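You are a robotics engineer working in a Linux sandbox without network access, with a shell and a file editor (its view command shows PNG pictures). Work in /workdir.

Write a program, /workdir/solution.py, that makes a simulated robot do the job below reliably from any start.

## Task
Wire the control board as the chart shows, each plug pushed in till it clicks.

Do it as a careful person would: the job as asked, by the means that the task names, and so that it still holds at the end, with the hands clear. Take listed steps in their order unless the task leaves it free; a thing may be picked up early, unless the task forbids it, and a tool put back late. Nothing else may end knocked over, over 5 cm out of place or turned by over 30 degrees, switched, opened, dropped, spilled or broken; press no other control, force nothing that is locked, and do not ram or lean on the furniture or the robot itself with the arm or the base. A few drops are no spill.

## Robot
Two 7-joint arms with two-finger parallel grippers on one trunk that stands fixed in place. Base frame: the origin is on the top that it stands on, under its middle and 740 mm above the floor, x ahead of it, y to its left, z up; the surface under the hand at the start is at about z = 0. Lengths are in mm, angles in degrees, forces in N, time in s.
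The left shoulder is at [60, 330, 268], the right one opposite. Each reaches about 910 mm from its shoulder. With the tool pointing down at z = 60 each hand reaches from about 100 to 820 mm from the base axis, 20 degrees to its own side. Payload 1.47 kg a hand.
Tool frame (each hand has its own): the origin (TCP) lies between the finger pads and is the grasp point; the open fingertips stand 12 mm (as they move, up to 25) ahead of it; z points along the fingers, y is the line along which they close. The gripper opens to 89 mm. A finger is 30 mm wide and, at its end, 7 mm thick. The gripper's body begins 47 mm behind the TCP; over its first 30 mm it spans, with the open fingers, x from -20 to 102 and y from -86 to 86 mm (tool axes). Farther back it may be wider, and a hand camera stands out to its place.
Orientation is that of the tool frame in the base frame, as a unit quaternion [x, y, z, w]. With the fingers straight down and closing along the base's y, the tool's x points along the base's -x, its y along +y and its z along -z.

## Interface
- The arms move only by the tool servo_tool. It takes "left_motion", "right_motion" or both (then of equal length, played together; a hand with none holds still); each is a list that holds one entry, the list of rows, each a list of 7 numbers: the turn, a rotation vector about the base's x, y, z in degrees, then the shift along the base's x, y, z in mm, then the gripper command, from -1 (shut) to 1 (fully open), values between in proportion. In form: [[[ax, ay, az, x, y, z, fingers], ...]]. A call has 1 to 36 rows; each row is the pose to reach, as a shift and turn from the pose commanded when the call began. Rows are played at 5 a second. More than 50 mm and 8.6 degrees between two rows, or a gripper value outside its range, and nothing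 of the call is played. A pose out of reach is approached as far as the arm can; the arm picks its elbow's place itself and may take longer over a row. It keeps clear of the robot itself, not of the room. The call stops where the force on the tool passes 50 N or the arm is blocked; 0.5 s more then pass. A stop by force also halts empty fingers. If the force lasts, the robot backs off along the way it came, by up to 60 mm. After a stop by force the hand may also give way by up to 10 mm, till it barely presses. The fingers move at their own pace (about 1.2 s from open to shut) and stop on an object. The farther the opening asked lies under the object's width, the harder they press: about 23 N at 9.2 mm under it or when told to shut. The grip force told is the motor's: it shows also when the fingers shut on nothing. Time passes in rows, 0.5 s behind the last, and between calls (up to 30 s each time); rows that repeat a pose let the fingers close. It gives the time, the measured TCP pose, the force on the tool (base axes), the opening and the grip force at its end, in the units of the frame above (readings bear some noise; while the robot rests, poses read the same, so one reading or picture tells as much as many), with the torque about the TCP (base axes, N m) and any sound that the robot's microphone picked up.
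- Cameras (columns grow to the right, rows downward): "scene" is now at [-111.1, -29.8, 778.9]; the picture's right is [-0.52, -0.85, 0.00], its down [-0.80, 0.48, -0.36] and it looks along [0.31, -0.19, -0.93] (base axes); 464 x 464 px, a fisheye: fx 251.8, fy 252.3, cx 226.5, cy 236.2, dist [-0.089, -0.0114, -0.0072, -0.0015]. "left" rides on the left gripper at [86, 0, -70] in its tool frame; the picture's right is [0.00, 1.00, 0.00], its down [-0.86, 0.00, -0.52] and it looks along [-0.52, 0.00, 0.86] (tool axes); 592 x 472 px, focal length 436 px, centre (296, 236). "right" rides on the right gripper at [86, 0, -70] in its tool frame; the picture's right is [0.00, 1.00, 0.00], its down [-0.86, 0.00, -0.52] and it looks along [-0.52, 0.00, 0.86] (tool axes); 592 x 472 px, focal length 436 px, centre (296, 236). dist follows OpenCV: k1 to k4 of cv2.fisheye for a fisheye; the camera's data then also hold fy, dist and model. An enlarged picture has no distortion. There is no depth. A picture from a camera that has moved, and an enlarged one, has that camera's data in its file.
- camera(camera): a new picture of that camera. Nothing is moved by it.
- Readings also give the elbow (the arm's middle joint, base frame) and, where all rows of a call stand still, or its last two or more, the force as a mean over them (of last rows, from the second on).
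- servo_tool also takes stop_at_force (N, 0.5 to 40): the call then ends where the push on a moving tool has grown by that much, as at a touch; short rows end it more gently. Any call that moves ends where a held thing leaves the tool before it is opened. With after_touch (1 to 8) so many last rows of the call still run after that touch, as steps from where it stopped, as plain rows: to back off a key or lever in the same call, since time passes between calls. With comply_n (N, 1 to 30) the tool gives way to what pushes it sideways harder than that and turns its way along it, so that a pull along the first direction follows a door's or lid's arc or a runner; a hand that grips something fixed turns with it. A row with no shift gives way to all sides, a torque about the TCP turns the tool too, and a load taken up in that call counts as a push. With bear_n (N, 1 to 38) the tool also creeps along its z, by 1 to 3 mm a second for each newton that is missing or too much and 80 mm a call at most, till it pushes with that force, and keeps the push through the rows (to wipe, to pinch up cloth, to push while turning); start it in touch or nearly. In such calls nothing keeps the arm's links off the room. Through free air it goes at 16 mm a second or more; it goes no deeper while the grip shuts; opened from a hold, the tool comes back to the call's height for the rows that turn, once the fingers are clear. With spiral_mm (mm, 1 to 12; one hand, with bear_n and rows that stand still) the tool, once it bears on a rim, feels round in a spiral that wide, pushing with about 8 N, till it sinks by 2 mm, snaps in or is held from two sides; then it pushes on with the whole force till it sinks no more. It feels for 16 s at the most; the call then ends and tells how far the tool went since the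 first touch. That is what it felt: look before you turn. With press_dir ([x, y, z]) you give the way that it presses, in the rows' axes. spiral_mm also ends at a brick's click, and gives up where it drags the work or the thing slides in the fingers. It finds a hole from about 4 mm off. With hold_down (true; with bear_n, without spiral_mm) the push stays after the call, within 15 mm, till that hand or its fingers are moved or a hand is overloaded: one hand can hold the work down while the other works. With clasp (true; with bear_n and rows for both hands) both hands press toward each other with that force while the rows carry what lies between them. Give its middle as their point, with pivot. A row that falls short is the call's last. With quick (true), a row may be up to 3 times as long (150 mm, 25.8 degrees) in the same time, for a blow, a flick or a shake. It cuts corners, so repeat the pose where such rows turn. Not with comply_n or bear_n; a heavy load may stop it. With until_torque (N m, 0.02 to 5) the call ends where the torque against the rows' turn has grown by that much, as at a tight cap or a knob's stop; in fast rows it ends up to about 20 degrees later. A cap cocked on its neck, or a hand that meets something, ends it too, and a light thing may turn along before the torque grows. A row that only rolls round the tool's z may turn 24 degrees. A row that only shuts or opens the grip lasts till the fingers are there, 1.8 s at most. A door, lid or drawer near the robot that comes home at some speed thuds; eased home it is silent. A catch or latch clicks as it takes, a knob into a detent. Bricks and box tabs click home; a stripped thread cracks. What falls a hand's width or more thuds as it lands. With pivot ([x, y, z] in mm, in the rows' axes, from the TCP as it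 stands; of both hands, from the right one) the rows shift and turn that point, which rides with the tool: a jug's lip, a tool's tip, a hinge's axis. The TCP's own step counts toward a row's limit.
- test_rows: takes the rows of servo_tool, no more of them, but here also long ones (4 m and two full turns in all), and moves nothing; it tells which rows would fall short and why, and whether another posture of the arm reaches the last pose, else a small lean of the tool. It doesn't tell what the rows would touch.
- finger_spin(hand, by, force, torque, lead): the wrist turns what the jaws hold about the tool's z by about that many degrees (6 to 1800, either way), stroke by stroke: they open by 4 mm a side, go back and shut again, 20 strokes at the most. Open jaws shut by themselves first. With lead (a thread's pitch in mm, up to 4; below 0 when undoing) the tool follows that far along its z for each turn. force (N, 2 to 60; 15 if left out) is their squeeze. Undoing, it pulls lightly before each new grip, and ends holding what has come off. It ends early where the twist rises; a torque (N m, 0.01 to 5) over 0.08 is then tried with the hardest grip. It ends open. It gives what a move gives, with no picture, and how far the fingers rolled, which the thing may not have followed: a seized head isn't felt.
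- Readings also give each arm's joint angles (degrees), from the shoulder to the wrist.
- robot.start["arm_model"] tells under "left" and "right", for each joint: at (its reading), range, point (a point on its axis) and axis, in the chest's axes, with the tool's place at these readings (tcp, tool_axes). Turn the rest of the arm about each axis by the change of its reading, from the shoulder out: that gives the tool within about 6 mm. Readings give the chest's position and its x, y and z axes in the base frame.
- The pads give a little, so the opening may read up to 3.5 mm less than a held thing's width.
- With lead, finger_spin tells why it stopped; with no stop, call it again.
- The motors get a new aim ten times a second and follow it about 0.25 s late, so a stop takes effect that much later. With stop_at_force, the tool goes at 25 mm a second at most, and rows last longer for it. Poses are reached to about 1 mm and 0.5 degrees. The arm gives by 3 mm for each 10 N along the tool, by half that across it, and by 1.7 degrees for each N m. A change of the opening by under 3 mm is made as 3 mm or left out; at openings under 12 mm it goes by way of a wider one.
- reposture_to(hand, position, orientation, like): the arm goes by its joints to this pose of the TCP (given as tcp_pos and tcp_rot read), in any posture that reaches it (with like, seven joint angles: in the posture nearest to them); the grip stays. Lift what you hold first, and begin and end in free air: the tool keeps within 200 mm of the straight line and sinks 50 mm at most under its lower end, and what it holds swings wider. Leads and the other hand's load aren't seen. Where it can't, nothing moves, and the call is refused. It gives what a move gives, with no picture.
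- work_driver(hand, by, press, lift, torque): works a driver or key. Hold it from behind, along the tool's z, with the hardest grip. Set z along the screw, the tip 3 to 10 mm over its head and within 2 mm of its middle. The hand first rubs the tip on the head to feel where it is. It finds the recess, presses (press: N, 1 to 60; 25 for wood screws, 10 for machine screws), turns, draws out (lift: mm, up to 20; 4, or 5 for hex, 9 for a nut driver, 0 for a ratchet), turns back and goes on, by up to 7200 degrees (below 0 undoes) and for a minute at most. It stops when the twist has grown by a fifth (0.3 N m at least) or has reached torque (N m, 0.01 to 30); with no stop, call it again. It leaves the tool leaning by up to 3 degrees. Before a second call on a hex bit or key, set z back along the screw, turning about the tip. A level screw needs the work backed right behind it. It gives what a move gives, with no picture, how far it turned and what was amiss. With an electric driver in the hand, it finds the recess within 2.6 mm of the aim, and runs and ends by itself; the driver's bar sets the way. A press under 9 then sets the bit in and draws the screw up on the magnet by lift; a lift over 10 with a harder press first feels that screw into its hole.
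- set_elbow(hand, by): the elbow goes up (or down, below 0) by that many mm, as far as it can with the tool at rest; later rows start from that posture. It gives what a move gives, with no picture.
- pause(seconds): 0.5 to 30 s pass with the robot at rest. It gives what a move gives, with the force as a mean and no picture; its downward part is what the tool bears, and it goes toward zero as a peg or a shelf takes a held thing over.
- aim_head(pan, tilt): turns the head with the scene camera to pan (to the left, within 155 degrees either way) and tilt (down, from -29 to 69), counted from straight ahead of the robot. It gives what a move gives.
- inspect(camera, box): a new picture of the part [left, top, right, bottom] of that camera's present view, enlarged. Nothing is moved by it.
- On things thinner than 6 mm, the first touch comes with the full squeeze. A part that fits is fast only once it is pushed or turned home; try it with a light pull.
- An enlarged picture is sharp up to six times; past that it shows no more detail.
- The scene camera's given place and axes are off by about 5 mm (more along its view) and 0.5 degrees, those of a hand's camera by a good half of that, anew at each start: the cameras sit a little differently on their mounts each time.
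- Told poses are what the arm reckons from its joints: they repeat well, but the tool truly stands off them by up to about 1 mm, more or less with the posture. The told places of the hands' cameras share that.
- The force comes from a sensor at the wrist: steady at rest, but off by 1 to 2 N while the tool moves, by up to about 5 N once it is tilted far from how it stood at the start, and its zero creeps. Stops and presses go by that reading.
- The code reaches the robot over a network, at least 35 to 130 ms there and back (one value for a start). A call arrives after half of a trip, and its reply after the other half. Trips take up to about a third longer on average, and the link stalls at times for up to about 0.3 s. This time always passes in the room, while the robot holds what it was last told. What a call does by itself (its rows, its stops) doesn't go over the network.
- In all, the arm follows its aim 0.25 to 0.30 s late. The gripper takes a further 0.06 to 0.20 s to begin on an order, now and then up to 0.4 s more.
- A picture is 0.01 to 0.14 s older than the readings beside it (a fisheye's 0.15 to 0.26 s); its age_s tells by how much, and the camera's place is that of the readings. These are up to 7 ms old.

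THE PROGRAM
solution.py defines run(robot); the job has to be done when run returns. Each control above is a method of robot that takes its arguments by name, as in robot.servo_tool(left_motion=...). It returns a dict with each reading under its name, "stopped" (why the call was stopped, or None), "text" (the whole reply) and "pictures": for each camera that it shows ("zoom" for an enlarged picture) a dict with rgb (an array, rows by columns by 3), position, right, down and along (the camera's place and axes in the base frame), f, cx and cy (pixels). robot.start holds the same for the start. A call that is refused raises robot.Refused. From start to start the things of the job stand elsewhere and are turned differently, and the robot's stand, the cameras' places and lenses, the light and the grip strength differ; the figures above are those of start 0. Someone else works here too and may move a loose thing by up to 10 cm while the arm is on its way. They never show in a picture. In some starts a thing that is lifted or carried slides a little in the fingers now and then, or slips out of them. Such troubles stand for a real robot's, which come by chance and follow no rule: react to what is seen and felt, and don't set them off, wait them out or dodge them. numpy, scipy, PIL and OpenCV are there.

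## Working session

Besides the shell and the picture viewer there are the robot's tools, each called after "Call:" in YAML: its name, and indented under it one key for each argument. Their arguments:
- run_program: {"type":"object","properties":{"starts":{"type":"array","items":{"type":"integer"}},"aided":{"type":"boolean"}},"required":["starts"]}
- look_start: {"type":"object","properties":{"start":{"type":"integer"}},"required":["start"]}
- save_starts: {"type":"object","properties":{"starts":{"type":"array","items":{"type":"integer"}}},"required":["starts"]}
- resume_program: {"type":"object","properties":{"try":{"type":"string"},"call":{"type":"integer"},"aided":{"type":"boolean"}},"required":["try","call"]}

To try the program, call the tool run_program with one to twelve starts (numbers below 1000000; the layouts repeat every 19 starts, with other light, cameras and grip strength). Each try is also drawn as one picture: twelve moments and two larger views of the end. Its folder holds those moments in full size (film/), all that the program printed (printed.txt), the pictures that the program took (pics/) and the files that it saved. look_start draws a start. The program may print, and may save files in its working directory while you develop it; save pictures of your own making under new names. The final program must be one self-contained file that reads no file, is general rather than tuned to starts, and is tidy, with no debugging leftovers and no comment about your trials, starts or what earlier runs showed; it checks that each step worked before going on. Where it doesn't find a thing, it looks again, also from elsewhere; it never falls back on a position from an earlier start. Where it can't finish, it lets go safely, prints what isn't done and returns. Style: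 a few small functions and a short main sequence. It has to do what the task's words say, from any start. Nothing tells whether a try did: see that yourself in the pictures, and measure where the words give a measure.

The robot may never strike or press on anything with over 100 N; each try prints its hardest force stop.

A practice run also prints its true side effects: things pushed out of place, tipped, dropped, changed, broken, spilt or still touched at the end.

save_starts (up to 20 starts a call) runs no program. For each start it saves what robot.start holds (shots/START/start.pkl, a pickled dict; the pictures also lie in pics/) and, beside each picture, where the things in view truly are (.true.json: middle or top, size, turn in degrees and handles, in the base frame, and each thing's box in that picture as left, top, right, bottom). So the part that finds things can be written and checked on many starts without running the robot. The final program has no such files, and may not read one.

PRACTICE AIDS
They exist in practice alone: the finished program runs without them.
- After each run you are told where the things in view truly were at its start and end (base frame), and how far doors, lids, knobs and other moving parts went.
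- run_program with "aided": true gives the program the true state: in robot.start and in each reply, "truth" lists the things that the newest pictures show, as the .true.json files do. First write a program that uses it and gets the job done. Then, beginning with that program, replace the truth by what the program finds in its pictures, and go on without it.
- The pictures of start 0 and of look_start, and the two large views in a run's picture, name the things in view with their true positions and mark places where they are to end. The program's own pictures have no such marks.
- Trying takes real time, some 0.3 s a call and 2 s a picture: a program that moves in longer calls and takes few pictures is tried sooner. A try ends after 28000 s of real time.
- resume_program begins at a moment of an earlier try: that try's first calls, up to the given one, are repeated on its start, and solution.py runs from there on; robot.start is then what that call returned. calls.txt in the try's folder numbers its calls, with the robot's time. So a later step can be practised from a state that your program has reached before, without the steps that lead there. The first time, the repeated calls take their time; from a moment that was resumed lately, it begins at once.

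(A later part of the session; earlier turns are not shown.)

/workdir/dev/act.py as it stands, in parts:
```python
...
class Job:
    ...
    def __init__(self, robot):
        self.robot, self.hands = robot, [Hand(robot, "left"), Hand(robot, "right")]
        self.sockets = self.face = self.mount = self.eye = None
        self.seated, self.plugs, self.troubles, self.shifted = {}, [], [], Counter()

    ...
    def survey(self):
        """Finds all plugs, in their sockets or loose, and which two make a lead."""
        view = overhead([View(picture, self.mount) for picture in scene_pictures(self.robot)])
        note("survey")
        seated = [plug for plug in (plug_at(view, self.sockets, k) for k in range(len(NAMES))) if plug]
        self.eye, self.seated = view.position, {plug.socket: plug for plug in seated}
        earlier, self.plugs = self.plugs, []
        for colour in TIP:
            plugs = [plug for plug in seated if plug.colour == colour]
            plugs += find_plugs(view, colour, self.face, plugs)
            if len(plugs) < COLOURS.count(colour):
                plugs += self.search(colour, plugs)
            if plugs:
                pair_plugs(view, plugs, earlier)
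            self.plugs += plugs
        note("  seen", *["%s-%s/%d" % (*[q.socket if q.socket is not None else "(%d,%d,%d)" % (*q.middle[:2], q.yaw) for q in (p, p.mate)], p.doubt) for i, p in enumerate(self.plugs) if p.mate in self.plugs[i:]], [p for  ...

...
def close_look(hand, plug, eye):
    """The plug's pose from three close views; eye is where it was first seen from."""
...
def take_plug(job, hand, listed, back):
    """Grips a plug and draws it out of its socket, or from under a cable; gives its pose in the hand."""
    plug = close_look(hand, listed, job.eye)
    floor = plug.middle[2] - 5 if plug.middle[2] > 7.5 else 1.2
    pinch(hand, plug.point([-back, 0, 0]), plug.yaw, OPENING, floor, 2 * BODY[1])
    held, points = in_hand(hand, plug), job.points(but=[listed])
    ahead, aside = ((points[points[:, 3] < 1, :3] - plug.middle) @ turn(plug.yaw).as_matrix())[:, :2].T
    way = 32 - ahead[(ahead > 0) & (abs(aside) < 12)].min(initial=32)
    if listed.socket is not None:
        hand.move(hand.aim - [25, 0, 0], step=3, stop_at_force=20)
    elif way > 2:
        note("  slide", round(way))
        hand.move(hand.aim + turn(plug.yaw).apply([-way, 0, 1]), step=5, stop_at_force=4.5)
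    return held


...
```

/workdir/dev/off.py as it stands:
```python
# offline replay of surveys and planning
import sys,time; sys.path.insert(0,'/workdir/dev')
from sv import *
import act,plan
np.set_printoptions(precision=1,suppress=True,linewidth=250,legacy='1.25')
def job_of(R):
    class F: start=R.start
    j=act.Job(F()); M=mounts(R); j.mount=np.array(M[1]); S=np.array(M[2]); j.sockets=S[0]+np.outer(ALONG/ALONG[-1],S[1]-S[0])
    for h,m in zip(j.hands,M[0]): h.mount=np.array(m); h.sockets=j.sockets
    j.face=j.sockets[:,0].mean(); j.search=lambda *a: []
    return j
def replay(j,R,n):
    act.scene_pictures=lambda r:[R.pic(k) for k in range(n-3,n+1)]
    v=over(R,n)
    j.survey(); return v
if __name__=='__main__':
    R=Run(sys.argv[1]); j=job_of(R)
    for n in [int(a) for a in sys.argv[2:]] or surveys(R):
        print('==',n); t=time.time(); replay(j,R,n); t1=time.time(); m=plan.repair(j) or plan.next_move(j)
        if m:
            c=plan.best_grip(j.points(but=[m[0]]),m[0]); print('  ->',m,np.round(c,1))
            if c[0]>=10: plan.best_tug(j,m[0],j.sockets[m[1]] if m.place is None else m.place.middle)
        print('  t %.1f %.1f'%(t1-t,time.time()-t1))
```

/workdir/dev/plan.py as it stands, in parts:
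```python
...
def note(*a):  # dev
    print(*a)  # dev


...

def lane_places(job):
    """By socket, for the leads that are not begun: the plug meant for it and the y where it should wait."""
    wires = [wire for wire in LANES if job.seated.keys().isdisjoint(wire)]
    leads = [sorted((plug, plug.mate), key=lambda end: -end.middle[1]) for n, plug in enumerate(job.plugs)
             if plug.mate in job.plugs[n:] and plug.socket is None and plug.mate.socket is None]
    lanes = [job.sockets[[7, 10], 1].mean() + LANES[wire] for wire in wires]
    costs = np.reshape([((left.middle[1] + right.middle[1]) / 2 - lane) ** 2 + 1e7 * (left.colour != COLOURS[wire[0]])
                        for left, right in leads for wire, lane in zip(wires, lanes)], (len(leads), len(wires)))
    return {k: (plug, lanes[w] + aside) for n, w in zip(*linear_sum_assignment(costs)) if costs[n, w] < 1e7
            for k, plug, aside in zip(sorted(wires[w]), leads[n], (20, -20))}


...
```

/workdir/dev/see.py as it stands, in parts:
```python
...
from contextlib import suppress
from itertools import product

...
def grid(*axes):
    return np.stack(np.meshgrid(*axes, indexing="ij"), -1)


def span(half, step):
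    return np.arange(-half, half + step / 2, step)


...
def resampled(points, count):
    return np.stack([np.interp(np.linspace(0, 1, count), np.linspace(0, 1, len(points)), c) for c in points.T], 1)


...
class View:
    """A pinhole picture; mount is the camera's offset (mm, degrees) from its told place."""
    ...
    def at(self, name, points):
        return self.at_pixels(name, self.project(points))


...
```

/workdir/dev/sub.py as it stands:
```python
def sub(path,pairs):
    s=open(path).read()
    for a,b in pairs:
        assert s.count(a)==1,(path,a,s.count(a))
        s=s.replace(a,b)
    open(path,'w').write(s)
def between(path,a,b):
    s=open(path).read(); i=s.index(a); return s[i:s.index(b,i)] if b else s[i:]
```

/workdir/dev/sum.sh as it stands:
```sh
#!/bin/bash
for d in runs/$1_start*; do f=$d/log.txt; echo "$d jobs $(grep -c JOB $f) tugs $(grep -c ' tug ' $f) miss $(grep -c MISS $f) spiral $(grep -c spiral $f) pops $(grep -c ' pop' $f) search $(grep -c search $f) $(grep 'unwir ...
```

View /workdir/dev/v.png

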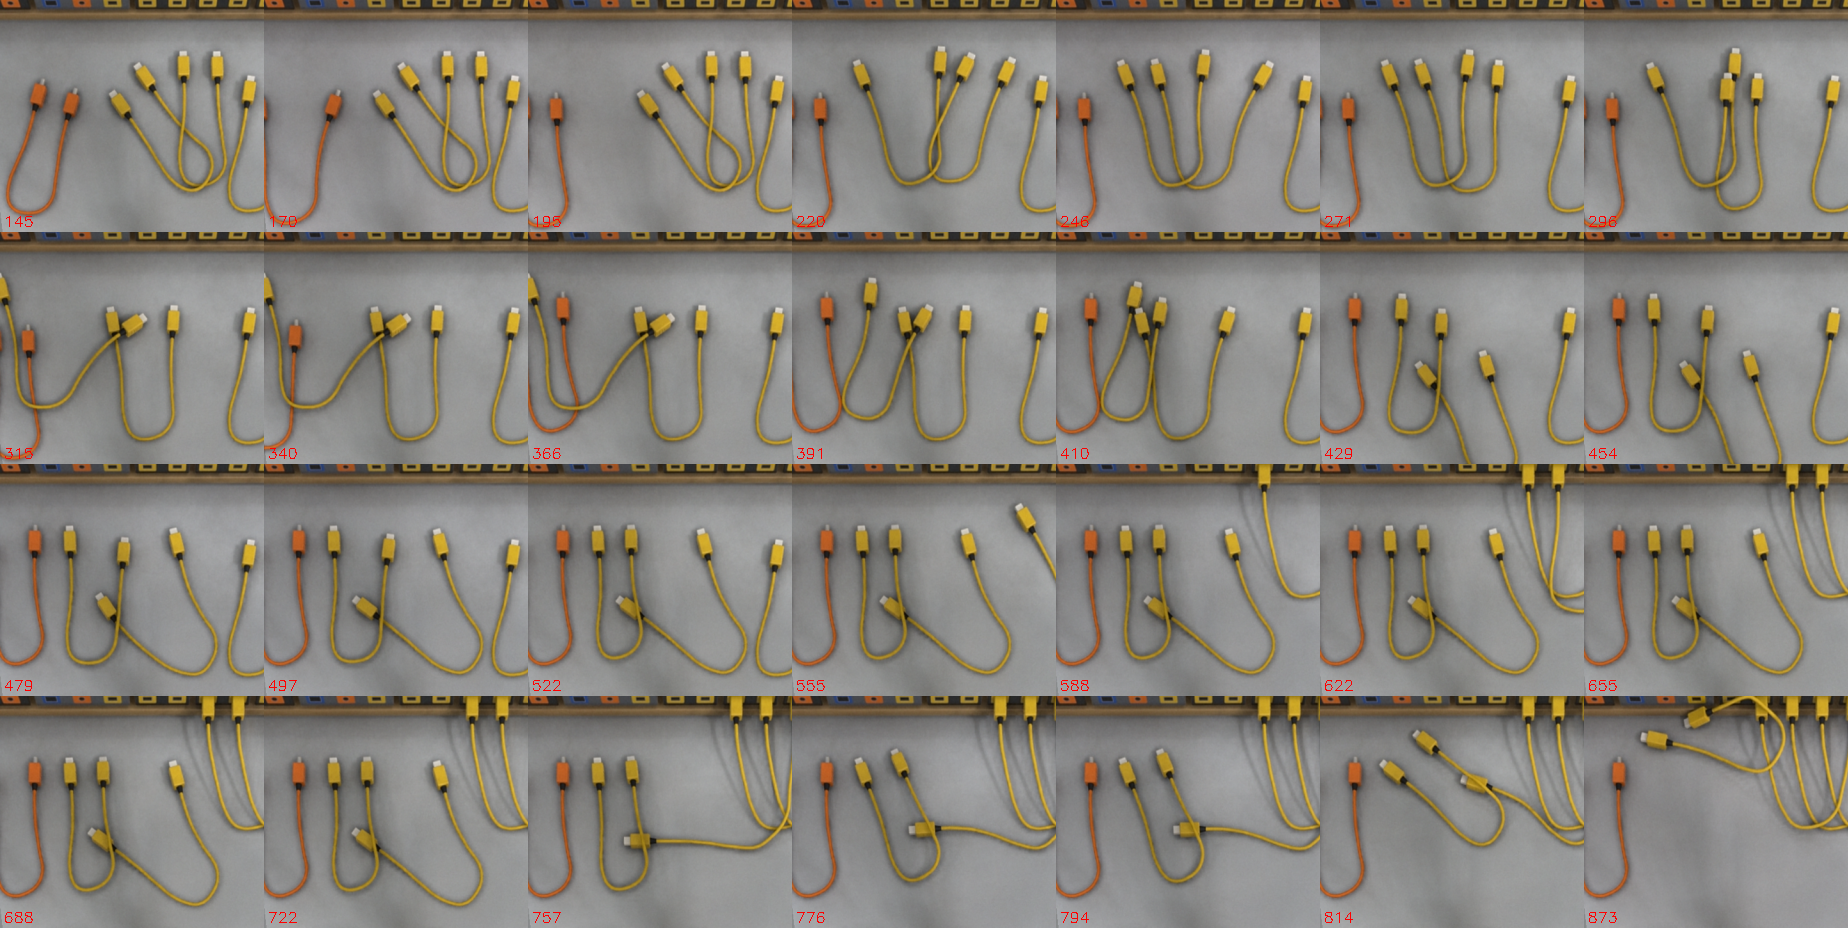

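```bash
cd /workdir && cat > /tmp/e.py <<'E'
import sys; sys.path.insert(0,'/workdir/dev')
from sub import *
open('dev/see.py','a').write('''

def evenness(view, plug, k):
    """How well a cable's colour holds round a point of its course; it breaks where another lies across."""
    lines = resampled(plug.course[max(k - 2, 0):k + 3], 33) + grid(span(2, 0.5), span(2, 0.5), [0])
    return view.at(plug.colour + "ness", lines).min(-1).max() / np.median(view.at(plug.colour + "ness", plug.course))


def lies_on(view, plug, other):
    """Whether a plug's cable crosses another's, and is the upper one there."""
    apart = cdist(plug.course[:, :2], other.course[:, :2])
    own, others = np.unravel_index(apart.argmin(), apart.shape)
    return apart.min() < 3 and evenness(view, plug, own) > evenness(view, other, others)
''')
sub('dev/see.py',[('from itertools import product','from itertools import permutations, product')])
sub('dev/plan.py',[
('''def lane_places(job):''','''def passes_over(job, upper, lower):
    """Whether two leads, each its left and right plug, are interleaved and the first lies on top."""
    return (upper[1].middle[1] < lower[0].middle[1] and lower[1].middle[1] < upper[0].middle[1]
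            and lies_on(job.view, upper[0], lower[0]))


def lane_places(job):'''),
('''    return {k: (plug, lanes[w] + aside) for n, w in zip(*linear_sum_assignment(costs)) if costs[n, w] < 1e7
            for k, plug, aside in zip(sorted(wires[w]), leads[n], (20, -20))}
''','''    lane_of = {n: w for n, w in zip(*linear_sum_assignment(costs)) if costs[n, w] < 1e7}
    for a, b in permutations(lane_of, 2):  # the upper lead goes the longer way, as the lower would hook round it
        if costs[b, lane_of[a]] < costs[b, lane_of[b]] and passes_over(job, leads[a], leads[b]):
            lane_of[a], lane_of[b] = lane_of[b], lane_of[a]
            note("  swap", leads[a], leads[b])
    return {k: (plug, lanes[w] + aside) for n, w in lane_of.items()
            for k, plug, aside in zip(sorted(wires[w]), leads[n], (20, -20))}
'''),
])
sub('dev/act.py',[
('self.mount = self.eye = None','self.mount = self.view = None'),
('self.eye, self.seated = view.position, {','self.view, self.seated = view, {'),
('close_look(hand, listed, job.eye)','close_look(hand, listed, job.view.position)'),
])
E
python3 /tmp/e.py; cat > dev/t15.py <<'E'
import sys,glob,pickle; sys.path.insert(0,'/workdir/dev')
from off import *
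for f in sorted(glob.glob('/tmp/fs_*.pkl'),key=lambda f:int(f[:-4].split('start')[1])%19):
    S,plugs,pic=pickle.load(open(f,'rb')); pic['rgb']=pic['rgb'].astype(np.float32); s=int(f[:-4].split('start')[1])
    j=job_of(Run('runs/'+f[8:-4])); j.view=View(pic); j.plugs=plugs; said=[]; plan.note=lambda *a:said.append(a)
    W=plan.lane_places(j); L=[sorted((p,p.mate),key=lambda e:-e.middle[1]) for i,p in enumerate(plugs) if p.mate in plugs[i:]]
    on=[(a[0].colour[0],[q.middle[:2].astype(int).tolist() for q in a],b[0].colour[0],[q.middle[:2].astype(int).tolist() for q in b]) for a,b in permutations(L,2) if plan.passes_over(j,a,b)]
    if on: print('L',s%19,s,on,'SWAP'*len(said))
E
python3 dev/t15.py
```

```text
L 1 39 [('y', [[345, 146], [348, 104]], 'o', [[260, 143], [255, 101]])] 
L 3 41 [('y', [[317, -130], [321, -174]], 'y', [[391, -108], [388, -150]])] 
L 4 80 [('y', [[292, -29], [295, -70]], 'y', [[354, -8], [361, -49]])] 
L 4 42 [('y', [[292, -29], [295, -69]], 'y', [[354, -7], [361, -48]])] 
L 10 86 [('y', [[301, -181], [317, -221]], 'y', [[400, -214], [397, -256]])] SWAP
L 10 48 [('y', [[301, -182], [317, -222]], 'y', [[401, -215], [398, -257]])] SWAP
L 11 87 [('y', [[312, 55], [317, 13]], 'y', [[393, 62], [380, 22]])] SWAP
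L 11 106 [('y', [[314, 55], [318, 13]], 'y', [[394, 62], [381, 22]])] SWAP
L 11 49 [('y', [[312, 54], [317, 12]], 'y', [[393, 61], [380, 21]])] SWAP
L 11 68 [('y', [[314, 54], [318, 12]], 'y', [[394, 61], [381, 21]])] SWAP
L 13 70 [('b', [[291, 277], [286, 235]], 'o', [[389, 251], [387, 208]])] 
L 13 51 [('b', [[290, 277], [285, 235]], 'o', [[387, 251], [387, 209]])] 
L 14 71 [('y', [[315, 29], [333, -110]], 'y', [[345, -13], [332, -120]])] 
```

Call:
run_program:
  starts: [77,105,124,125,79,99,101,81,83,88,91,92]

```text
start 77: the program ran to its end; ended at 1157 s after 816 calls; force stops 0; side effects: none; picture: runs/031_start77/film.png
truly, at the start (base frame, mm): blue network lead middle [253.0, 290.0, 3.0]; orange lamp lead middle [171.0, 131.0, 3.0]; yellow bus lead middle [261.0, 121.0, 5.0]; yellow bus lead middle [263.0, -10.0, 3.0]; yellow bus plug middle [346.0, 22.0, 6.0], turned -80.0 degrees; yellow bus plug middle [353.0, -19.0, 6.0], turned -80.0 degrees; yellow bus lead middle [190.0, -84.0, 3.0]; yellow bus lead middle [238.0, -163.0, 3.0]; yellow bus lead middle [214.0, -238.0, 3.0]; wiring chart middle [609.0, 83.0, 133.0], turned -92.0 degrees; white middle plate middle [420.0, -470.0, 15.0], turned -80.0 degrees; red roller middle [247.0, -418.0, 18.0], turned -90.0 degrees; red roller middle [295.0, -466.0, 18.0], turned -90.0 degrees; left roller board middle [270.0, -465.0, 5.0], turned -90.0 degrees; red roller middle [247.0, -466.0, 18.0], turned -90.0 degrees
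truly, at the end (base frame, mm): blue network lead middle [303.0, 235.0, 17.0]; blue network plug middle [390.0, 182.0, 27.0], turned -90.0 degrees; orange lamp lead middle [310.0, 162.0, 15.0]; orange lamp plug middle [389.0, 231.0, 27.0], turned -89.0 degrees; orange lamp plug middle [388.0, 145.0, 27.0], turned -90.0 degrees; yellow bus lead middle [323.0, 129.0, 18.0]; yellow bus plug middle [388.0, 108.0, 27.0], turned -90.0 degrees; yellow bus plug middle [388.0, 66.0, 27.0], turned -91.0 degrees; yellow bus lead middle [303.0, -24.0, 18.0]; yellow bus plug middle [388.0, 30.0, 27.0], turned -90.0 degrees; yellow bus plug middle [388.0, -80.0, 27.0], turned -90.0 degrees; yellow bus lead middle [304.0, -61.0, 14.0]; yellow bus plug middle [388.0, -7.0, 27.0], turned -90.0 degrees; yellow bus plug middle [388.0, -116.0, 27.0], turned -90.0 degrees; yellow bus lead middle [304.0, -98.0, 16.0]; yellow bus plug middle [388.0, -43.0, 27.0], turned -90.0 degrees
 816 unwired []
real 987 cpu 114

start 105: the program ran to its end; ended at 1338 s after 962 calls; force stops 0; side effects: none; picture: runs/031_start105/film.png
truly, at the start (base frame, mm): blue network lead middle [302.0, 292.0, 3.0]; blue network plug middle [390.0, 266.0, 6.0], turned -119.0 degrees; blue network plug middle [369.0, 230.0, 6.0], turned -119.0 degrees; orange lamp lead middle [297.0, 128.0, 3.0]; orange lamp plug middle [383.0, 158.0, 6.0], turned -84.0 degrees; orange lamp plug middle [387.0, 116.0, 6.0], turned -84.0 degrees; yellow bus lead middle [258.0, 66.0, 3.0]; yellow bus plug middle [347.0, 79.0, 6.0], turned -95.0 degrees; yellow bus plug middle [343.0, 37.0, 6.0], turned -95.0 degrees; yellow bus lead middle [315.0, 0.0, 3.0]; yellow bus plug middle [405.0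, 4.0, 6.0], turned -101.0 degrees; yellow bus plug middle [397.0, -37.0, 6.0], turned -101.0 degrees; yellow bus lead middle [228.0, -71.0, 3.0]; yellow bus plug middle [315.0, -47.0, 6.0], turned -88.0 degrees; yellow bus plug middle [316.0, -89.0, 6.0], turned -88.0 degrees; yellow bus lead middle [227.0, -234.0, 4.0]
truly, at the end (base frame, mm): blue network lead middle [353.0, 186.0, 16.0]; blue network plug middle [440.0, 240.0, 27.0], turned -90.0 degrees; blue network plug middle [440.0, 132.0, 27.0], turned -90.0 degrees; orange lamp lead middle [352.0, 138.0, 15.0]; orange lamp plug middle [439.0, 181.0, 27.0], turned -90.0 degrees; orange lamp plug middle [439.0, 95.0, 27.0], turned -90.0 degrees; yellow bus lead middle [352.0, 37.0, 15.0]; yellow bus plug middle [438.0, 58.0, 27.0], turned -90.0 degrees; yellow bus plug middle [438.0, 16.0, 27.0], turned -90.0 degrees; yellow bus lead middle [353.0, -75.0, 18.0]; yellow bus plug middle [438.0, -20.0, 27.0], turned -90.0 degrees; yellow bus plug middle [438.0, -130.0, 27.0], turned -90.0 degrees; yellow bus lead middle [354.0, -111.0, 15.0]; yellow bus plug middle [438.0, -57.0, 27.0], turned -90.0 degrees; yellow bus plug middle [438.0, -166.0, 27.0], turned -90.0 degrees; yellow bus lead middle [355.0, -158.0, 17.0]
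 962 unwired []
real 1092 cpu 139

start 124: the program ran to its end; ended at 1393 s after 957 calls; force stops 0; side effects: none; picture: runs/031_start124/film.png
truly, at the start (base frame, mm): blue network lead middle [302.0, 292.0, 3.0]; blue network plug middle [390.0, 266.0, 6.0], turned -119.0 degrees; blue network plug middle [369.0, 230.0, 6.0], turned -119.0 degrees; orange lamp lead middle [297.0, 128.0, 3.0]; orange lamp plug middle [383.0, 158.0, 6.0], turned -84.0 degrees; orange lamp plug middle [387.0, 116.0, 6.0], turned -84.0 degrees; yellow bus lead middle [258.0, 66.0, 3.0]; yellow bus plug middle [343.0, 37.0, 6.0], turned -95.0 degrees; yellow bus lead middle [315.0, 0.0, 3.0]; yellow bus plug middle [405.0, 4.0, 6.0], turned -101.0 degrees; yellow bus plug middle [397.0, -37.0, 6.0], turned -101.0 degrees; yellow bus lead middle [228.0, -71.0, 3.0]; yellow bus lead middle [227.0, -234.0, 4.0]; yellow bus lead middle [311.0, -229.0, 3.0]; yellow bus plug middle [400.0, -215.0, 6.0], turned -94.0 degrees; yellow bus plug middle [396.0, -257.0, 6.0], turned -94.0 degrees
truly, at the end (base frame, mm): blue network lead middle [353.0, 186.0, 16.0]; blue network plug middle [440.0, 132.0, 27.0], turned -90.0 degrees; orange lamp lead middle [352.0, 138.0, 15.0]; orange lamp plug middle [439.0, 181.0, 27.0], turned -90.0 degrees; orange lamp plug middle [439.0, 95.0, 27.0], turned -90.0 degrees; yellow bus lead middle [352.0, 37.0, 15.0]; yellow bus plug middle [438.0, 58.0, 27.0], turned -90.0 degrees; yellow bus plug middle [438.0, 16.0, 27.0], turned -90.0 degrees; yellow bus lead middle [353.0, -75.0, 18.0]; yellow bus plug middle [438.0, -20.0, 27.0], turned -90.0 degrees; yellow bus plug middle [438.0, -129.0, 27.0], turned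 -91.0 degrees; yellow bus lead middle [354.0, -111.0, 14.0]; yellow bus plug middle [438.0, -57.0, 27.0], turned -89.0 degrees; yellow bus plug middle [438.0, -166.0, 27.0], turned -90.0 degrees; yellow bus lead middle [355.0, -158.0, 16.0]; yellow bus plug middle [438.0, -93.0, 27.0], turned -90.0 degrees
 957 unwired []
real 1081 cpu 133

start 125: the program ran to its end; ended at 1000 s after 730 calls; force stops 0; side effects: none; picture: runs/031_start125/film.png
truly, at the start (base frame, mm): blue network lead middle [258.0, 236.0, 3.0]; orange lamp lead middle [281.0, 159.0, 3.0]; orange lamp plug middle [367.0, 191.0, 6.0], turned -84.0 degrees; orange lamp plug middle [369.0, 148.0, 6.0], turned -84.0 degrees; yellow bus lead middle [228.0, 26.0, 3.0]; yellow bus lead middle [304.0, 69.0, 3.0]; yellow bus plug middle [394.0, 62.0, 6.0], turned -108.0 degrees; yellow bus plug middle [380.0, 22.0, 6.0], turned -108.0 degrees; yellow bus lead middle [278.0, -57.0, 3.0]; yellow bus plug middle [365.0, -38.0, 6.0], turned -91.0 degrees; yellow bus plug middle [365.0, -80.0, 6.0], turned -91.0 degrees; yellow bus lead middle [233.0, -168.0, 3.0]; yellow bus lead middle [279.0, -320.0, 3.0]; yellow bus plug middle [362.0, -283.0, 6.0], turned -53.0 degrees; wiring chart middle [657.0, 9.0, 133.0], turned -89.0 degrees; white middle plate middle [470.0, -470.0, 15.0], turned -80.0 degrees
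truly, at the end (base frame, mm): blue network lead middle [353.0, 236.0, 16.0]; blue network plug middle [440.0, 182.0, 27.0], turned -90.0 degrees; orange lamp lead middle [353.0, 188.0, 14.0]; orange lamp plug middle [439.0, 231.0, 27.0], turned -90.0 degrees; orange lamp plug middle [439.0, 145.0, 27.0], turned -90.0 degrees; yellow bus lead middle [357.0, 87.0, 17.0]; yellow bus plug middle [438.0, 66.0, 27.0], turned -90.0 degrees; yellow bus plug middle [438.0, 108.0, 28.0], turned -90.0 degrees; yellow bus lead middle [353.0, -25.0, 18.0]; yellow bus plug middle [438.0, 30.0, 27.0], turned -90.0 degrees; yellow bus plug middle [438.0, -80.0, 27.0], turned -90.0 degrees; yellow bus lead middle [354.0, -61.0, 14.0]; yellow bus plug middle [438.0, -7.0, 27.0], turned -90.0 degrees; yellow bus plug middle [438.0, -116.0, 27.0], turned -90.0 degrees; yellow bus lead middle [354.0, -98.0, 16.0]; yellow bus plug middle [438.0, -43.0, 27.0], turned -90.0 degrees
 730 unwired []
real 812 cpu 93

start 79: the program ran to its end; ended at 1224 s after 829 calls; force stops 0; side effects: none; picture: runs/031_start79/film.png
truly, at the start (base frame, mm): blue network lead middle [309.0, 198.0, 3.0]; blue network plug middle [397.0, 223.0, 6.0], turned -88.0 degrees; blue network plug middle [399.0, 181.0, 6.0], turned -88.0 degrees; orange lamp lead middle [248.0, 127.0, 3.0]; orange lamp plug middle [337.0, 144.0, 6.0], turned -93.0 degrees; orange lamp plug middle [335.0, 102.0, 6.0], turned -93.0 degrees; yellow bus lead middle [252.0, 37.0, 3.0]; yellow bus plug middle [340.0, 57.0, 6.0], turned -91.0 degrees; yellow bus plug middle [339.0, 15.0, 6.0], turned -91.0 degrees; yellow bus lead middle [268.0, -38.0, 3.0]; yellow bus plug middle [356.0, -22.0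, 6.0], turned -93.0 degrees; yellow bus plug middle [354.0, -64.0, 6.0], turned -93.0 degrees; yellow bus lead middle [303.0, -123.0, 3.0]; yellow bus plug middle [392.0, -107.0, 6.0], turned -94.0 degrees; yellow bus plug middle [389.0, -149.0, 6.0], turned -93.0 degrees; yellow bus lead middle [233.0, -157.0, 4.0]
truly, at the end (base frame, mm): blue network lead middle [353.0, 186.0, 17.0]; blue network plug middle [440.0, 240.0, 27.0], turned -90.0 degrees; blue network plug middle [440.0, 132.0, 27.0], turned -90.0 degrees; orange lamp lead middle [352.0, 138.0, 15.0]; orange lamp plug middle [439.0, 181.0, 27.0], turned -90.0 degrees; orange lamp plug middle [439.0, 95.0, 27.0], turned -90.0 degrees; yellow bus lead middle [352.0, 37.0, 15.0]; yellow bus plug middle [438.0, 58.0, 27.0], turned -90.0 degrees; yellow bus plug middle [438.0, 16.0, 27.0], turned -90.0 degrees; yellow bus lead middle [353.0, -75.0, 18.0]; yellow bus plug middle [438.0, -20.0, 27.0], turned -90.0 degrees; yellow bus plug middle [438.0, -129.0, 27.0], turned -90.0 degrees; yellow bus lead middle [354.0, -111.0, 14.0]; yellow bus plug middle [438.0, -57.0, 27.0], turned -90.0 degrees; yellow bus plug middle [438.0, -165.0, 27.0], turned -91.0 degrees; yellow bus lead middle [354.0, -147.0, 16.0]
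 829 unwired []
real 952 cpu 112

start 99: the program ran to its end; ended at 1181 s after 843 calls; force stops 0; side effects: none; picture: runs/031_start99/film.png
truly, at the start (base frame, mm): blue network lead middle [294.0, 358.0, 3.0]; blue network plug middle [383.0, 381.0, 6.0], turned -89.0 degrees; blue network plug middle [384.0, 339.0, 6.0], turned -89.0 degrees; orange lamp lead middle [308.0, 230.0, 4.0]; orange lamp plug middle [399.0, 243.0, 6.0], turned -94.0 degrees; orange lamp plug middle [392.0, 213.0, 6.0], turned -87.0 degrees; yellow bus lead middle [281.0, 175.0, 5.0]; yellow bus plug middle [369.0, 163.0, 6.0], turned -112.0 degrees; yellow bus plug middle [356.0, 122.0, 6.0], turned -111.0 degrees; yellow bus lead middle [285.0, 13.0, 3.0]; yellow bus plug middle [352.0, 71.0, 6.0], turned -58.0 degrees; yellow bus plug middle [374.0, 36.0, 6.0], turned -58.0 degrees; yellow bus lead middle [276.0, -29.0, 9.0]; yellow bus plug middle [355.0, -8.0, 6.0], turned -82.0 degrees; yellow bus plug middle [361.0, -50.0, 6.0], turned -82.0 degrees; yellow bus lead middle [206.0, -56.0, 4.0]
truly, at the end (base frame, mm): blue network lead middle [354.0, 286.0, 17.0]; blue network plug middle [440.0, 232.0, 27.0], turned -90.0 degrees; orange lamp lead middle [354.0, 227.0, 16.0]; orange lamp plug middle [439.0, 195.0, 27.0], turned -90.0 degrees; yellow bus lead middle [354.0, 152.0, 18.0]; yellow bus plug middle [438.0, 158.0, 27.0], turned -91.0 degrees; yellow bus plug middle [438.0, 116.0, 27.0], turned -90.0 degrees; yellow bus lead middle [354.0, 28.0, 17.0]; yellow bus plug middle [438.0, 80.0, 27.0], turned -90.0 degrees; yellow bus plug middle [438.0, -30.0, 27.0], turned -90.0 degrees; yellow bus lead middle [357.0, -5.0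, 18.0]; yellow bus plug middle [438.0, 43.0, 27.0], turned -90.0 degrees; yellow bus plug middle [438.0, -66.0, 27.0], turned -90.0 degrees; yellow bus lead middle [354.0, -48.0, 15.0]; yellow bus plug middle [438.0, 7.0, 28.0], turned -89.0 degrees; yellow bus plug middle [438.0, -103.0, 27.0], turned -90.0 degrees
 843 unwired []
real 956 cpu 112

start 101: the program ran to its end; ended at 1709 s after 1135 calls; force stops 0; side effects: none; picture: runs/031_start101/film.png
truly, at the start (base frame, mm): blue network lead middle [244.0, 276.0, 3.0]; blue network plug middle [330.0, 246.0, 6.0], turned -122.0 degrees; blue network plug middle [308.0, 211.0, 6.0], turned -122.0 degrees; orange lamp lead middle [209.0, 155.0, 3.0]; orange lamp plug middle [299.0, 151.0, 6.0], turned -106.0 degrees; orange lamp plug middle [288.0, 111.0, 6.0], turned -106.0 degrees; yellow bus lead middle [233.0, -19.0, 4.0]; yellow bus plug middle [286.0, 50.0, 6.0], turned -55.0 degrees; yellow bus plug middle [320.0, 19.0, 6.0], turned -55.0 degrees; yellow bus lead middle [245.0, -50.0, 4.0]; yellow bus plug middle [332.0, -28.0, 7.0], turned -88.0 degrees; yellow bus plug middle [332.0, -69.0, 6.0], turned -88.0 degrees; yellow bus lead middle [212.0, -116.0, 3.0]; yellow bus plug middle [302.0, -108.0, 6.0], turned -99.0 degrees; yellow bus lead middle [209.0, -228.0, 3.0]; yellow bus lead middle [250.0, -330.0, 3.0]
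truly, at the end (base frame, mm): blue network lead middle [303.0, 186.0, 16.0]; blue network plug middle [390.0, 132.0, 27.0], turned -90.0 degrees; orange lamp lead middle [303.0, 138.0, 15.0]; orange lamp plug middle [389.0, 181.0, 27.0], turned -90.0 degrees; orange lamp plug middle [389.0, 95.0, 27.0], turned -90.0 degrees; yellow bus lead middle [303.0, 34.0, 15.0]; yellow bus plug middle [388.0, 58.0, 27.0], turned -90.0 degrees; yellow bus plug middle [388.0, 16.0, 27.0], turned -90.0 degrees; yellow bus lead middle [305.0, -72.0, 18.0]; yellow bus plug middle [388.0, -20.0, 27.0], turned -90.0 degrees; yellow bus plug middle [388.0, -129.0, 27.0], turned -91.0 degrees; yellow bus lead middle [304.0, -112.0, 14.0]; yellow bus plug middle [388.0, -57.0, 27.0], turned -90.0 degrees; yellow bus plug middle [388.0, -166.0, 27.0], turned -90.0 degrees; yellow bus lead middle [304.0, -148.0, 16.0]; yellow bus plug middle [388.0, -93.0, 27.0], turned -90.0 degrees
1135 unwired []
real 1376 cpu 190

start 81: the program ran to its end; ended at 1187 s after 838 calls; force stops 0; side effects: none; picture: runs/031_start81/film.png
truly, at the start (base frame, mm): blue network lead middle [299.0, 275.0, 3.0]; blue network plug middle [391.0, 280.0, 6.0], turned -100.0 degrees; blue network plug middle [383.0, 239.0, 6.0], turned -100.0 degrees; orange lamp lead middle [263.0, 157.0, 3.0]; orange lamp plug middle [353.0, 153.0, 6.0], turned -106.0 degrees; orange lamp plug middle [341.0, 112.0, 6.0], turned -106.0 degrees; yellow bus lead middle [262.0, 25.0, 3.0]; yellow bus plug middle [342.0, 66.0, 6.0], turned -76.0 degrees; yellow bus plug middle [352.0, 26.0, 6.0], turned -76.0 degrees; yellow bus lead middle [307.0, -45.0, 5.0]; yellow bus plug middle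 [394.0, -13.0, 6.0], turned -82.0 degrees; yellow bus plug middle [393.0, -56.0, 6.0], turned -83.0 degrees; yellow bus lead middle [247.0, -93.0, 4.0]; yellow bus plug middle [333.0, -105.0, 7.0], turned -117.0 degrees; yellow bus plug middle [322.0, -146.0, 6.0], turned -110.0 degrees; yellow bus lead middle [319.0, -186.0, 3.0]
truly, at the end (base frame, mm): blue network lead middle [353.0, 186.0, 16.0]; blue network plug middle [440.0, 240.0, 27.0], turned -90.0 degrees; blue network plug middle [440.0, 132.0, 27.0], turned -90.0 degrees; orange lamp lead middle [353.0, 138.0, 15.0]; orange lamp plug middle [439.0, 181.0, 27.0], turned -90.0 degrees; orange lamp plug middle [439.0, 95.0, 27.0], turned -90.0 degrees; yellow bus lead middle [352.0, 37.0, 15.0]; yellow bus plug middle [438.0, 58.0, 27.0], turned -90.0 degrees; yellow bus plug middle [438.0, 16.0, 27.0], turned -90.0 degrees; yellow bus lead middle [354.0, -79.0, 20.0]; yellow bus plug middle [438.0, -20.0, 27.0], turned -90.0 degrees; yellow bus plug middle [438.0, -130.0, 27.0], turned -90.0 degrees; yellow bus lead middle [363.0, -126.0, 16.0]; yellow bus plug middle [438.0, -57.0, 27.0], turned -88.0 degrees; yellow bus plug middle [438.0, -166.0, 27.0], turned -90.0 degrees; yellow bus lead middle [356.0, -159.0, 15.0]
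 838 unwired []
real 936 cpu 111

start 83: the program ran to its end; ended at 1709 s after 1221 calls; force stops 0; side effects: none; picture: runs/031_start83/film.png
truly, at the start (base frame, mm): blue network lead middle [236.0, 402.0, 3.0]; blue network plug middle [327.0, 398.0, 6.0], turned -106.0 degrees; blue network plug middle [316.0, 357.0, 6.0], turned -106.0 degrees; orange lamp lead middle [224.0, 226.0, 3.0]; orange lamp plug middle [299.0, 282.0, 6.0], turned -62.0 degrees; orange lamp plug middle [302.0, 256.0, 6.0], turned -54.0 degrees; yellow bus lead middle [310.0, 176.0, 4.0]; yellow bus plug middle [393.0, 207.0, 6.0], turned -83.0 degrees; yellow bus plug middle [401.0, 166.0, 6.0], turned -83.0 degrees; yellow bus lead middle [252.0, 133.0, 3.0]; yellow bus plug middle [341.0, 126.0, 6.0], turned -106.0 degrees; yellow bus plug middle [328.0, 87.0, 6.0], turned -108.0 degrees; yellow bus lead middle [310.0, 36.0, 3.0]; yellow bus plug middle [399.0, 42.0, 6.0], turned -100.0 degrees; yellow bus plug middle [392.0, 1.0, 6.0], turned -100.0 degrees; yellow bus lead middle [246.0, -36.0, 3.0]
truly, at the end (base frame, mm): blue network lead middle [353.0, 336.0, 16.0]; blue network plug middle [440.0, 390.0, 27.0], turned -90.0 degrees; blue network plug middle [440.0, 282.0, 27.0], turned -90.0 degrees; orange lamp lead middle [354.0, 277.0, 16.0]; orange lamp plug middle [439.0, 331.0, 27.0], turned -90.0 degrees; orange lamp plug middle [439.0, 245.0, 27.0], turned -90.0 degrees; yellow bus lead middle [353.0, 74.0, 18.0]; yellow bus plug middle [438.0, 130.0, 27.0], turned -90.0 degrees; yellow bus plug middle [438.0, 20.0, 27.0], turned -90.0 degrees; yellow bus lead middle [354.0, 203.0, 18.0]; yellow bus plug middle [438.0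, 208.0, 27.0], turned -90.0 degrees; yellow bus plug middle [438.0, 166.0, 27.0], turned -91.0 degrees; yellow bus lead middle [354.0, 39.0, 14.0]; yellow bus plug middle [438.0, 93.0, 27.0], turned -90.0 degrees; yellow bus plug middle [438.0, -16.0, 27.0], turned -90.0 degrees; yellow bus lead middle [354.0, 2.0, 16.0]
1221 unwired []
real 1266 cpu 161

start 88: the program ran to its end; ended at 1186 s after 861 calls; force stops 0; side effects: none; picture: runs/031_start88/film.png
truly, at the start (base frame, mm): blue network lead middle [269.0, 207.0, 6.0]; blue network plug middle [353.0, 251.0, 6.0], turned -51.0 degrees; orange lamp lead middle [270.0, 199.0, 3.0]; orange lamp plug middle [367.0, 197.0, 6.0], turned -101.0 degrees; orange lamp plug middle [339.0, 146.0, 6.0], turned -109.0 degrees; yellow bus lead middle [319.0, 87.0, 3.0]; yellow bus plug middle [407.0, 103.0, 6.0], turned -93.0 degrees; yellow bus plug middle [405.0, 61.0, 6.0], turned -93.0 degrees; yellow bus lead middle [262.0, 6.0, 3.0]; yellow bus plug middle [346.0, 37.0, 6.0], turned -83.0 degrees; yellow bus plug middle [351.0, -4.0, 6.0], turned -83.0 degrees; yellow bus lead middle [317.0, -85.0, 5.0]; yellow bus plug middle [402.0, -48.0, 6.0], turned -78.0 degrees; yellow bus plug middle [404.0, -89.0, 6.0], turned -78.0 degrees; yellow bus lead middle [260.0, -133.0, 4.0]; yellow bus plug middle [347.0, -140.0, 7.0], turned -111.0 degrees
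truly, at the end (base frame, mm): blue network lead middle [353.0, 236.0, 17.0]; blue network plug middle [440.0, 182.0, 27.0], turned -90.0 degrees; orange lamp lead middle [352.0, 188.0, 15.0]; orange lamp plug middle [439.0, 231.0, 27.0], turned -90.0 degrees; orange lamp plug middle [439.0, 145.0, 27.0], turned -90.0 degrees; yellow bus lead middle [353.0, -25.0, 17.0]; yellow bus plug middle [438.0, 30.0, 27.0], turned -90.0 degrees; yellow bus plug middle [438.0, -80.0, 27.0], turned -90.0 degrees; yellow bus lead middle [352.0, 87.0, 15.0]; yellow bus plug middle [438.0, 108.0, 27.0], turned -90.0 degrees; yellow bus plug middle [438.0, 66.0, 27.0], turned -90.0 degrees; yellow bus lead middle [354.0, -61.0, 16.0]; yellow bus plug middle [438.0, -7.0, 27.0], turned -89.0 degrees; yellow bus plug middle [438.0, -115.0, 27.0], turned -91.0 degrees; yellow bus lead middle [354.0, -97.0, 15.0]; yellow bus plug middle [438.0, -43.0, 27.0], turned -90.0 degrees
 861 unwired []
real 966 cpu 120

start 91: the program ran to its end; ended at 1335 s after 935 calls; force stops 0; side effects: none; picture: runs/031_start91/film.png
truly, at the start (base frame, mm): blue network lead middle [227.0, 293.0, 3.0]; blue network plug middle [318.0, 303.0, 6.0], turned -97.0 degrees; blue network plug middle [313.0, 261.0, 6.0], turned -97.0 degrees; orange lamp lead middle [190.0, 160.0, 3.0]; yellow bus lead middle [197.0, 84.0, 4.0]; yellow bus lead middle [194.0, 34.0, 4.0]; yellow bus lead middle [177.0, -55.0, 3.0]; yellow bus lead middle [183.0, -182.0, 3.0]; yellow bus lead middle [272.0, -203.0, 3.0]; yellow bus plug middle [359.0, -171.0, 6.0], turned -93.0 degrees; yellow bus plug middle [357.0, -213.0, 6.0], turned -93.0 degrees; wiring chart middle [620.0,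 39.0, 133.0], turned -92.0 degrees
truly, at the end (base frame, mm): blue network lead middle [303.0, 235.0, 16.0]; blue network plug middle [390.0, 182.0, 27.0], turned -90.0 degrees; orange lamp lead middle [303.0, 188.0, 15.0]; orange lamp plug middle [389.0, 231.0, 27.0], turned -90.0 degrees; orange lamp plug middle [389.0, 145.0, 27.0], turned -90.0 degrees; yellow bus lead middle [307.0, 63.0, 17.0]; yellow bus plug middle [387.0, 107.0, 28.0], turned -88.0 degrees; yellow bus plug middle [388.0, 66.0, 27.0], turned -90.0 degrees; yellow bus lead middle [303.0, -18.0, 19.0]; yellow bus plug middle [387.0, 30.0, 27.0], turned -90.0 degrees; yellow bus plug middle [388.0, -80.0, 27.0], turned -91.0 degrees; yellow bus lead middle [304.0, -62.0, 14.0]; yellow bus plug middle [388.0, -7.0, 27.0], turned -90.0 degrees; yellow bus plug middle [388.0, -116.0, 27.0], turned -90.0 degrees; yellow bus lead middle [309.0, -220.0, 18.0]; yellow bus plug middle [388.0, -251.0, 28.0], turned -90.0 degrees
 935 unwired []
real 1079 cpu 128

start 92: the program ran to its end; ended at 1089 s after 758 calls; force stops 0; side effects: none; picture: runs/031_start92/film.png
truly, at the start (base frame, mm): blue network lead middle [229.0, 255.0, 3.0]; blue network plug middle [318.0, 234.0, 6.0], turned -116.0 degrees; blue network plug middle [300.0, 196.0, 6.0], turned -116.0 degrees; orange lamp lead middle [189.0, 100.0, 3.0]; yellow bus lead middle [206.0, 5.0, 3.0]; yellow bus plug middle [297.0, 24.0, 6.0], turned -67.0 degrees; yellow bus lead middle [199.0, -39.0, 5.0]; yellow bus plug middle [289.0, -25.0, 6.0], turned -93.0 degrees; yellow bus plug middle [284.0, -66.0, 6.0], turned -94.0 degrees; yellow bus lead middle [248.0, -147.0, 3.0]; yellow bus plug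 middle [327.0, -104.0, 6.0], turned -75.0 degrees; yellow bus plug middle [338.0, -144.0, 6.0], turned -75.0 degrees; yellow bus lead middle [242.0, -218.0, 3.0]; yellow bus plug middle [330.0, -197.0, 6.0], turned -90.0 degrees; yellow bus plug middle [329.0, -239.0, 6.0], turned -90.0 degrees; yellow bus lead middle [224.0, -285.0, 3.0]
truly, at the end (base frame, mm): blue network lead middle [303.0, 186.0, 17.0]; blue network plug middle [390.0, 132.0, 27.0], turned -90.0 degrees; orange lamp lead middle [302.0, 138.0, 15.0]; orange lamp plug middle [389.0, 181.0, 27.0], turned -90.0 degrees; orange lamp plug middle [389.0, 95.0, 27.0], turned -90.0 degrees; yellow bus lead middle [302.0, 37.0, 15.0]; yellow bus plug middle [388.0, 58.0, 27.0], turned -90.0 degrees; yellow bus plug middle [388.0, 16.0, 27.0], turned -90.0 degrees; yellow bus lead middle [303.0, -77.0, 18.0]; yellow bus plug middle [388.0, -21.0, 27.0], turned -87.0 degrees; yellow bus plug middle [388.0, -130.0, 27.0], turned -90.0 degrees; yellow bus lead middle [304.0, -111.0, 14.0]; yellow bus plug middle [388.0, -57.0, 27.0], turned -90.0 degrees; yellow bus plug middle [388.0, -166.0, 27.0], turned -90.0 degrees; yellow bus lead middle [304.0, -147.0, 16.0]; yellow bus plug middle [388.0, -93.0, 27.0], turned -90.0 degrees
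 758 unwired []
real 870 cpu 98
```

```bash
cd /workdir && grep -n "^ROUNDS" dev/*.py && bash dev/sum.sh 031 | head -100; ls
```

```text
dev/act.py:11:ROUNDS = 60                         # of looking and moving, at most
dev/act_021.py:11:ROUNDS = 80                         # of looking and moving, at most
dev/act_027.py:11:ROUNDS = 80                         # of looking and moving, at most
dev/final.py:697:ROUNDS = 80                         # of looking and moving, at most
dev/final_022.py:697:ROUNDS = 80                         # of looking and moving, at most
runs/031_start101 jobs 42 tugs 18 miss 0 spiral 0 pops 1 search 0 1135 unwired [] real 1376 cpu 190
       573 SETBACK a cable drew tight
       593 SETBACK a cable drew tight
       613 SETBACK a cable drew tight
       633 SETBACK a cable drew tight
       653 SETBACK a cable drew tight
runs/031_start105 jobs 32 tugs 3 miss 0 spiral 0 pops 0 search 0  962 unwired [] real 1092 cpu 139
runs/031_start124 jobs 31 tugs 0 miss 0 spiral 0 pops 0 search 0  957 unwired [] real 1081 cpu 133
runs/031_start125 jobs 22 tugs 0 miss 1 spiral 1 pops 0 search 0  730 unwired [] real 812 cpu 93
       547 SETBACK the plug sits askew in the fingers
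runs/031_start77 jobs 26 tugs 2 miss 0 spiral 0 pops 0 search 0  816 unwired [] real 987 cpu 114
runs/031_start79 jobs 26 tugs 0 miss 0 spiral 0 pops 0 search 0  829 unwired [] real 952 cpu 112
runs/031_start81 jobs 26 tugs 0 miss 1 spiral 1 pops 0 search 0  838 unwired [] real 936 cpu 111
runs/031_start83 jobs 32 tugs 3 miss 0 spiral 0 pops 0 search 30 1221 unwired [] real 1266 cpu 161
runs/031_start88 jobs 28 tugs 1 miss 0 spiral 0 pops 0 search 0  861 unwired [] real 966 cpu 120
       279 SETBACK the fingers met something
runs/031_start91 jobs 30 tugs 2 miss 2 spiral 2 pops 0 search 0  935 unwired [] real 1079 cpu 128
runs/031_start92 jobs 23 tugs 0 miss 1 spiral 1 pops 0 search 0  758 unwired [] real 870 cpu 98
runs/031_start99 jobs 26 tugs 0 miss 1 spiral 1 pops 0 search 0  843 unwired [] real 956 cpu 112
dev
pics
runs
shots
solution.py
start0
```

```bash
cd /workdir && cat dev/build.py && wc -l dev/see.py dev/plan.py dev/act.py
```

```text
# builds the one-file program from the dev modules
import re,sys,ast
HEAD='''"""Wires the control board.

The hands' cameras first measure the row of sockets. Then, round by round, the scene camera finds all plugs and
follows their cables, and one plug is moved: first into a lane of its own, then into its socket, from the middle of
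the board outward, so that no lead comes to lie under one that is in.
"""
'''
parts=[]
for m in ('see','plan','act'):
    s=open(f'/workdir/dev/{m}.py').read()
    L=[l for l in s.split('\n') if not(l.endswith('# dev') or re.match(r'\s*note\(',l) or re.match(r'from (see|plan) import',l))]
    parts.append('\n'.join(L).strip('\n'))
s=HEAD+'\n\n\n'.join(parts)+'\n'
s=re.sub(r'\n{4,}','\n\n\n',s)
ast.parse(s)
open(sys.argv[1] if len(sys.argv)>1 else '/workdir/dev/final.py','w').write(s)
print(len(s.split('\n')),'lines, longest',max(map(len,s.split('\n'))))
  435 dev/see.py
  295 dev/plan.py
  482 dev/act.py
 1212 total
```

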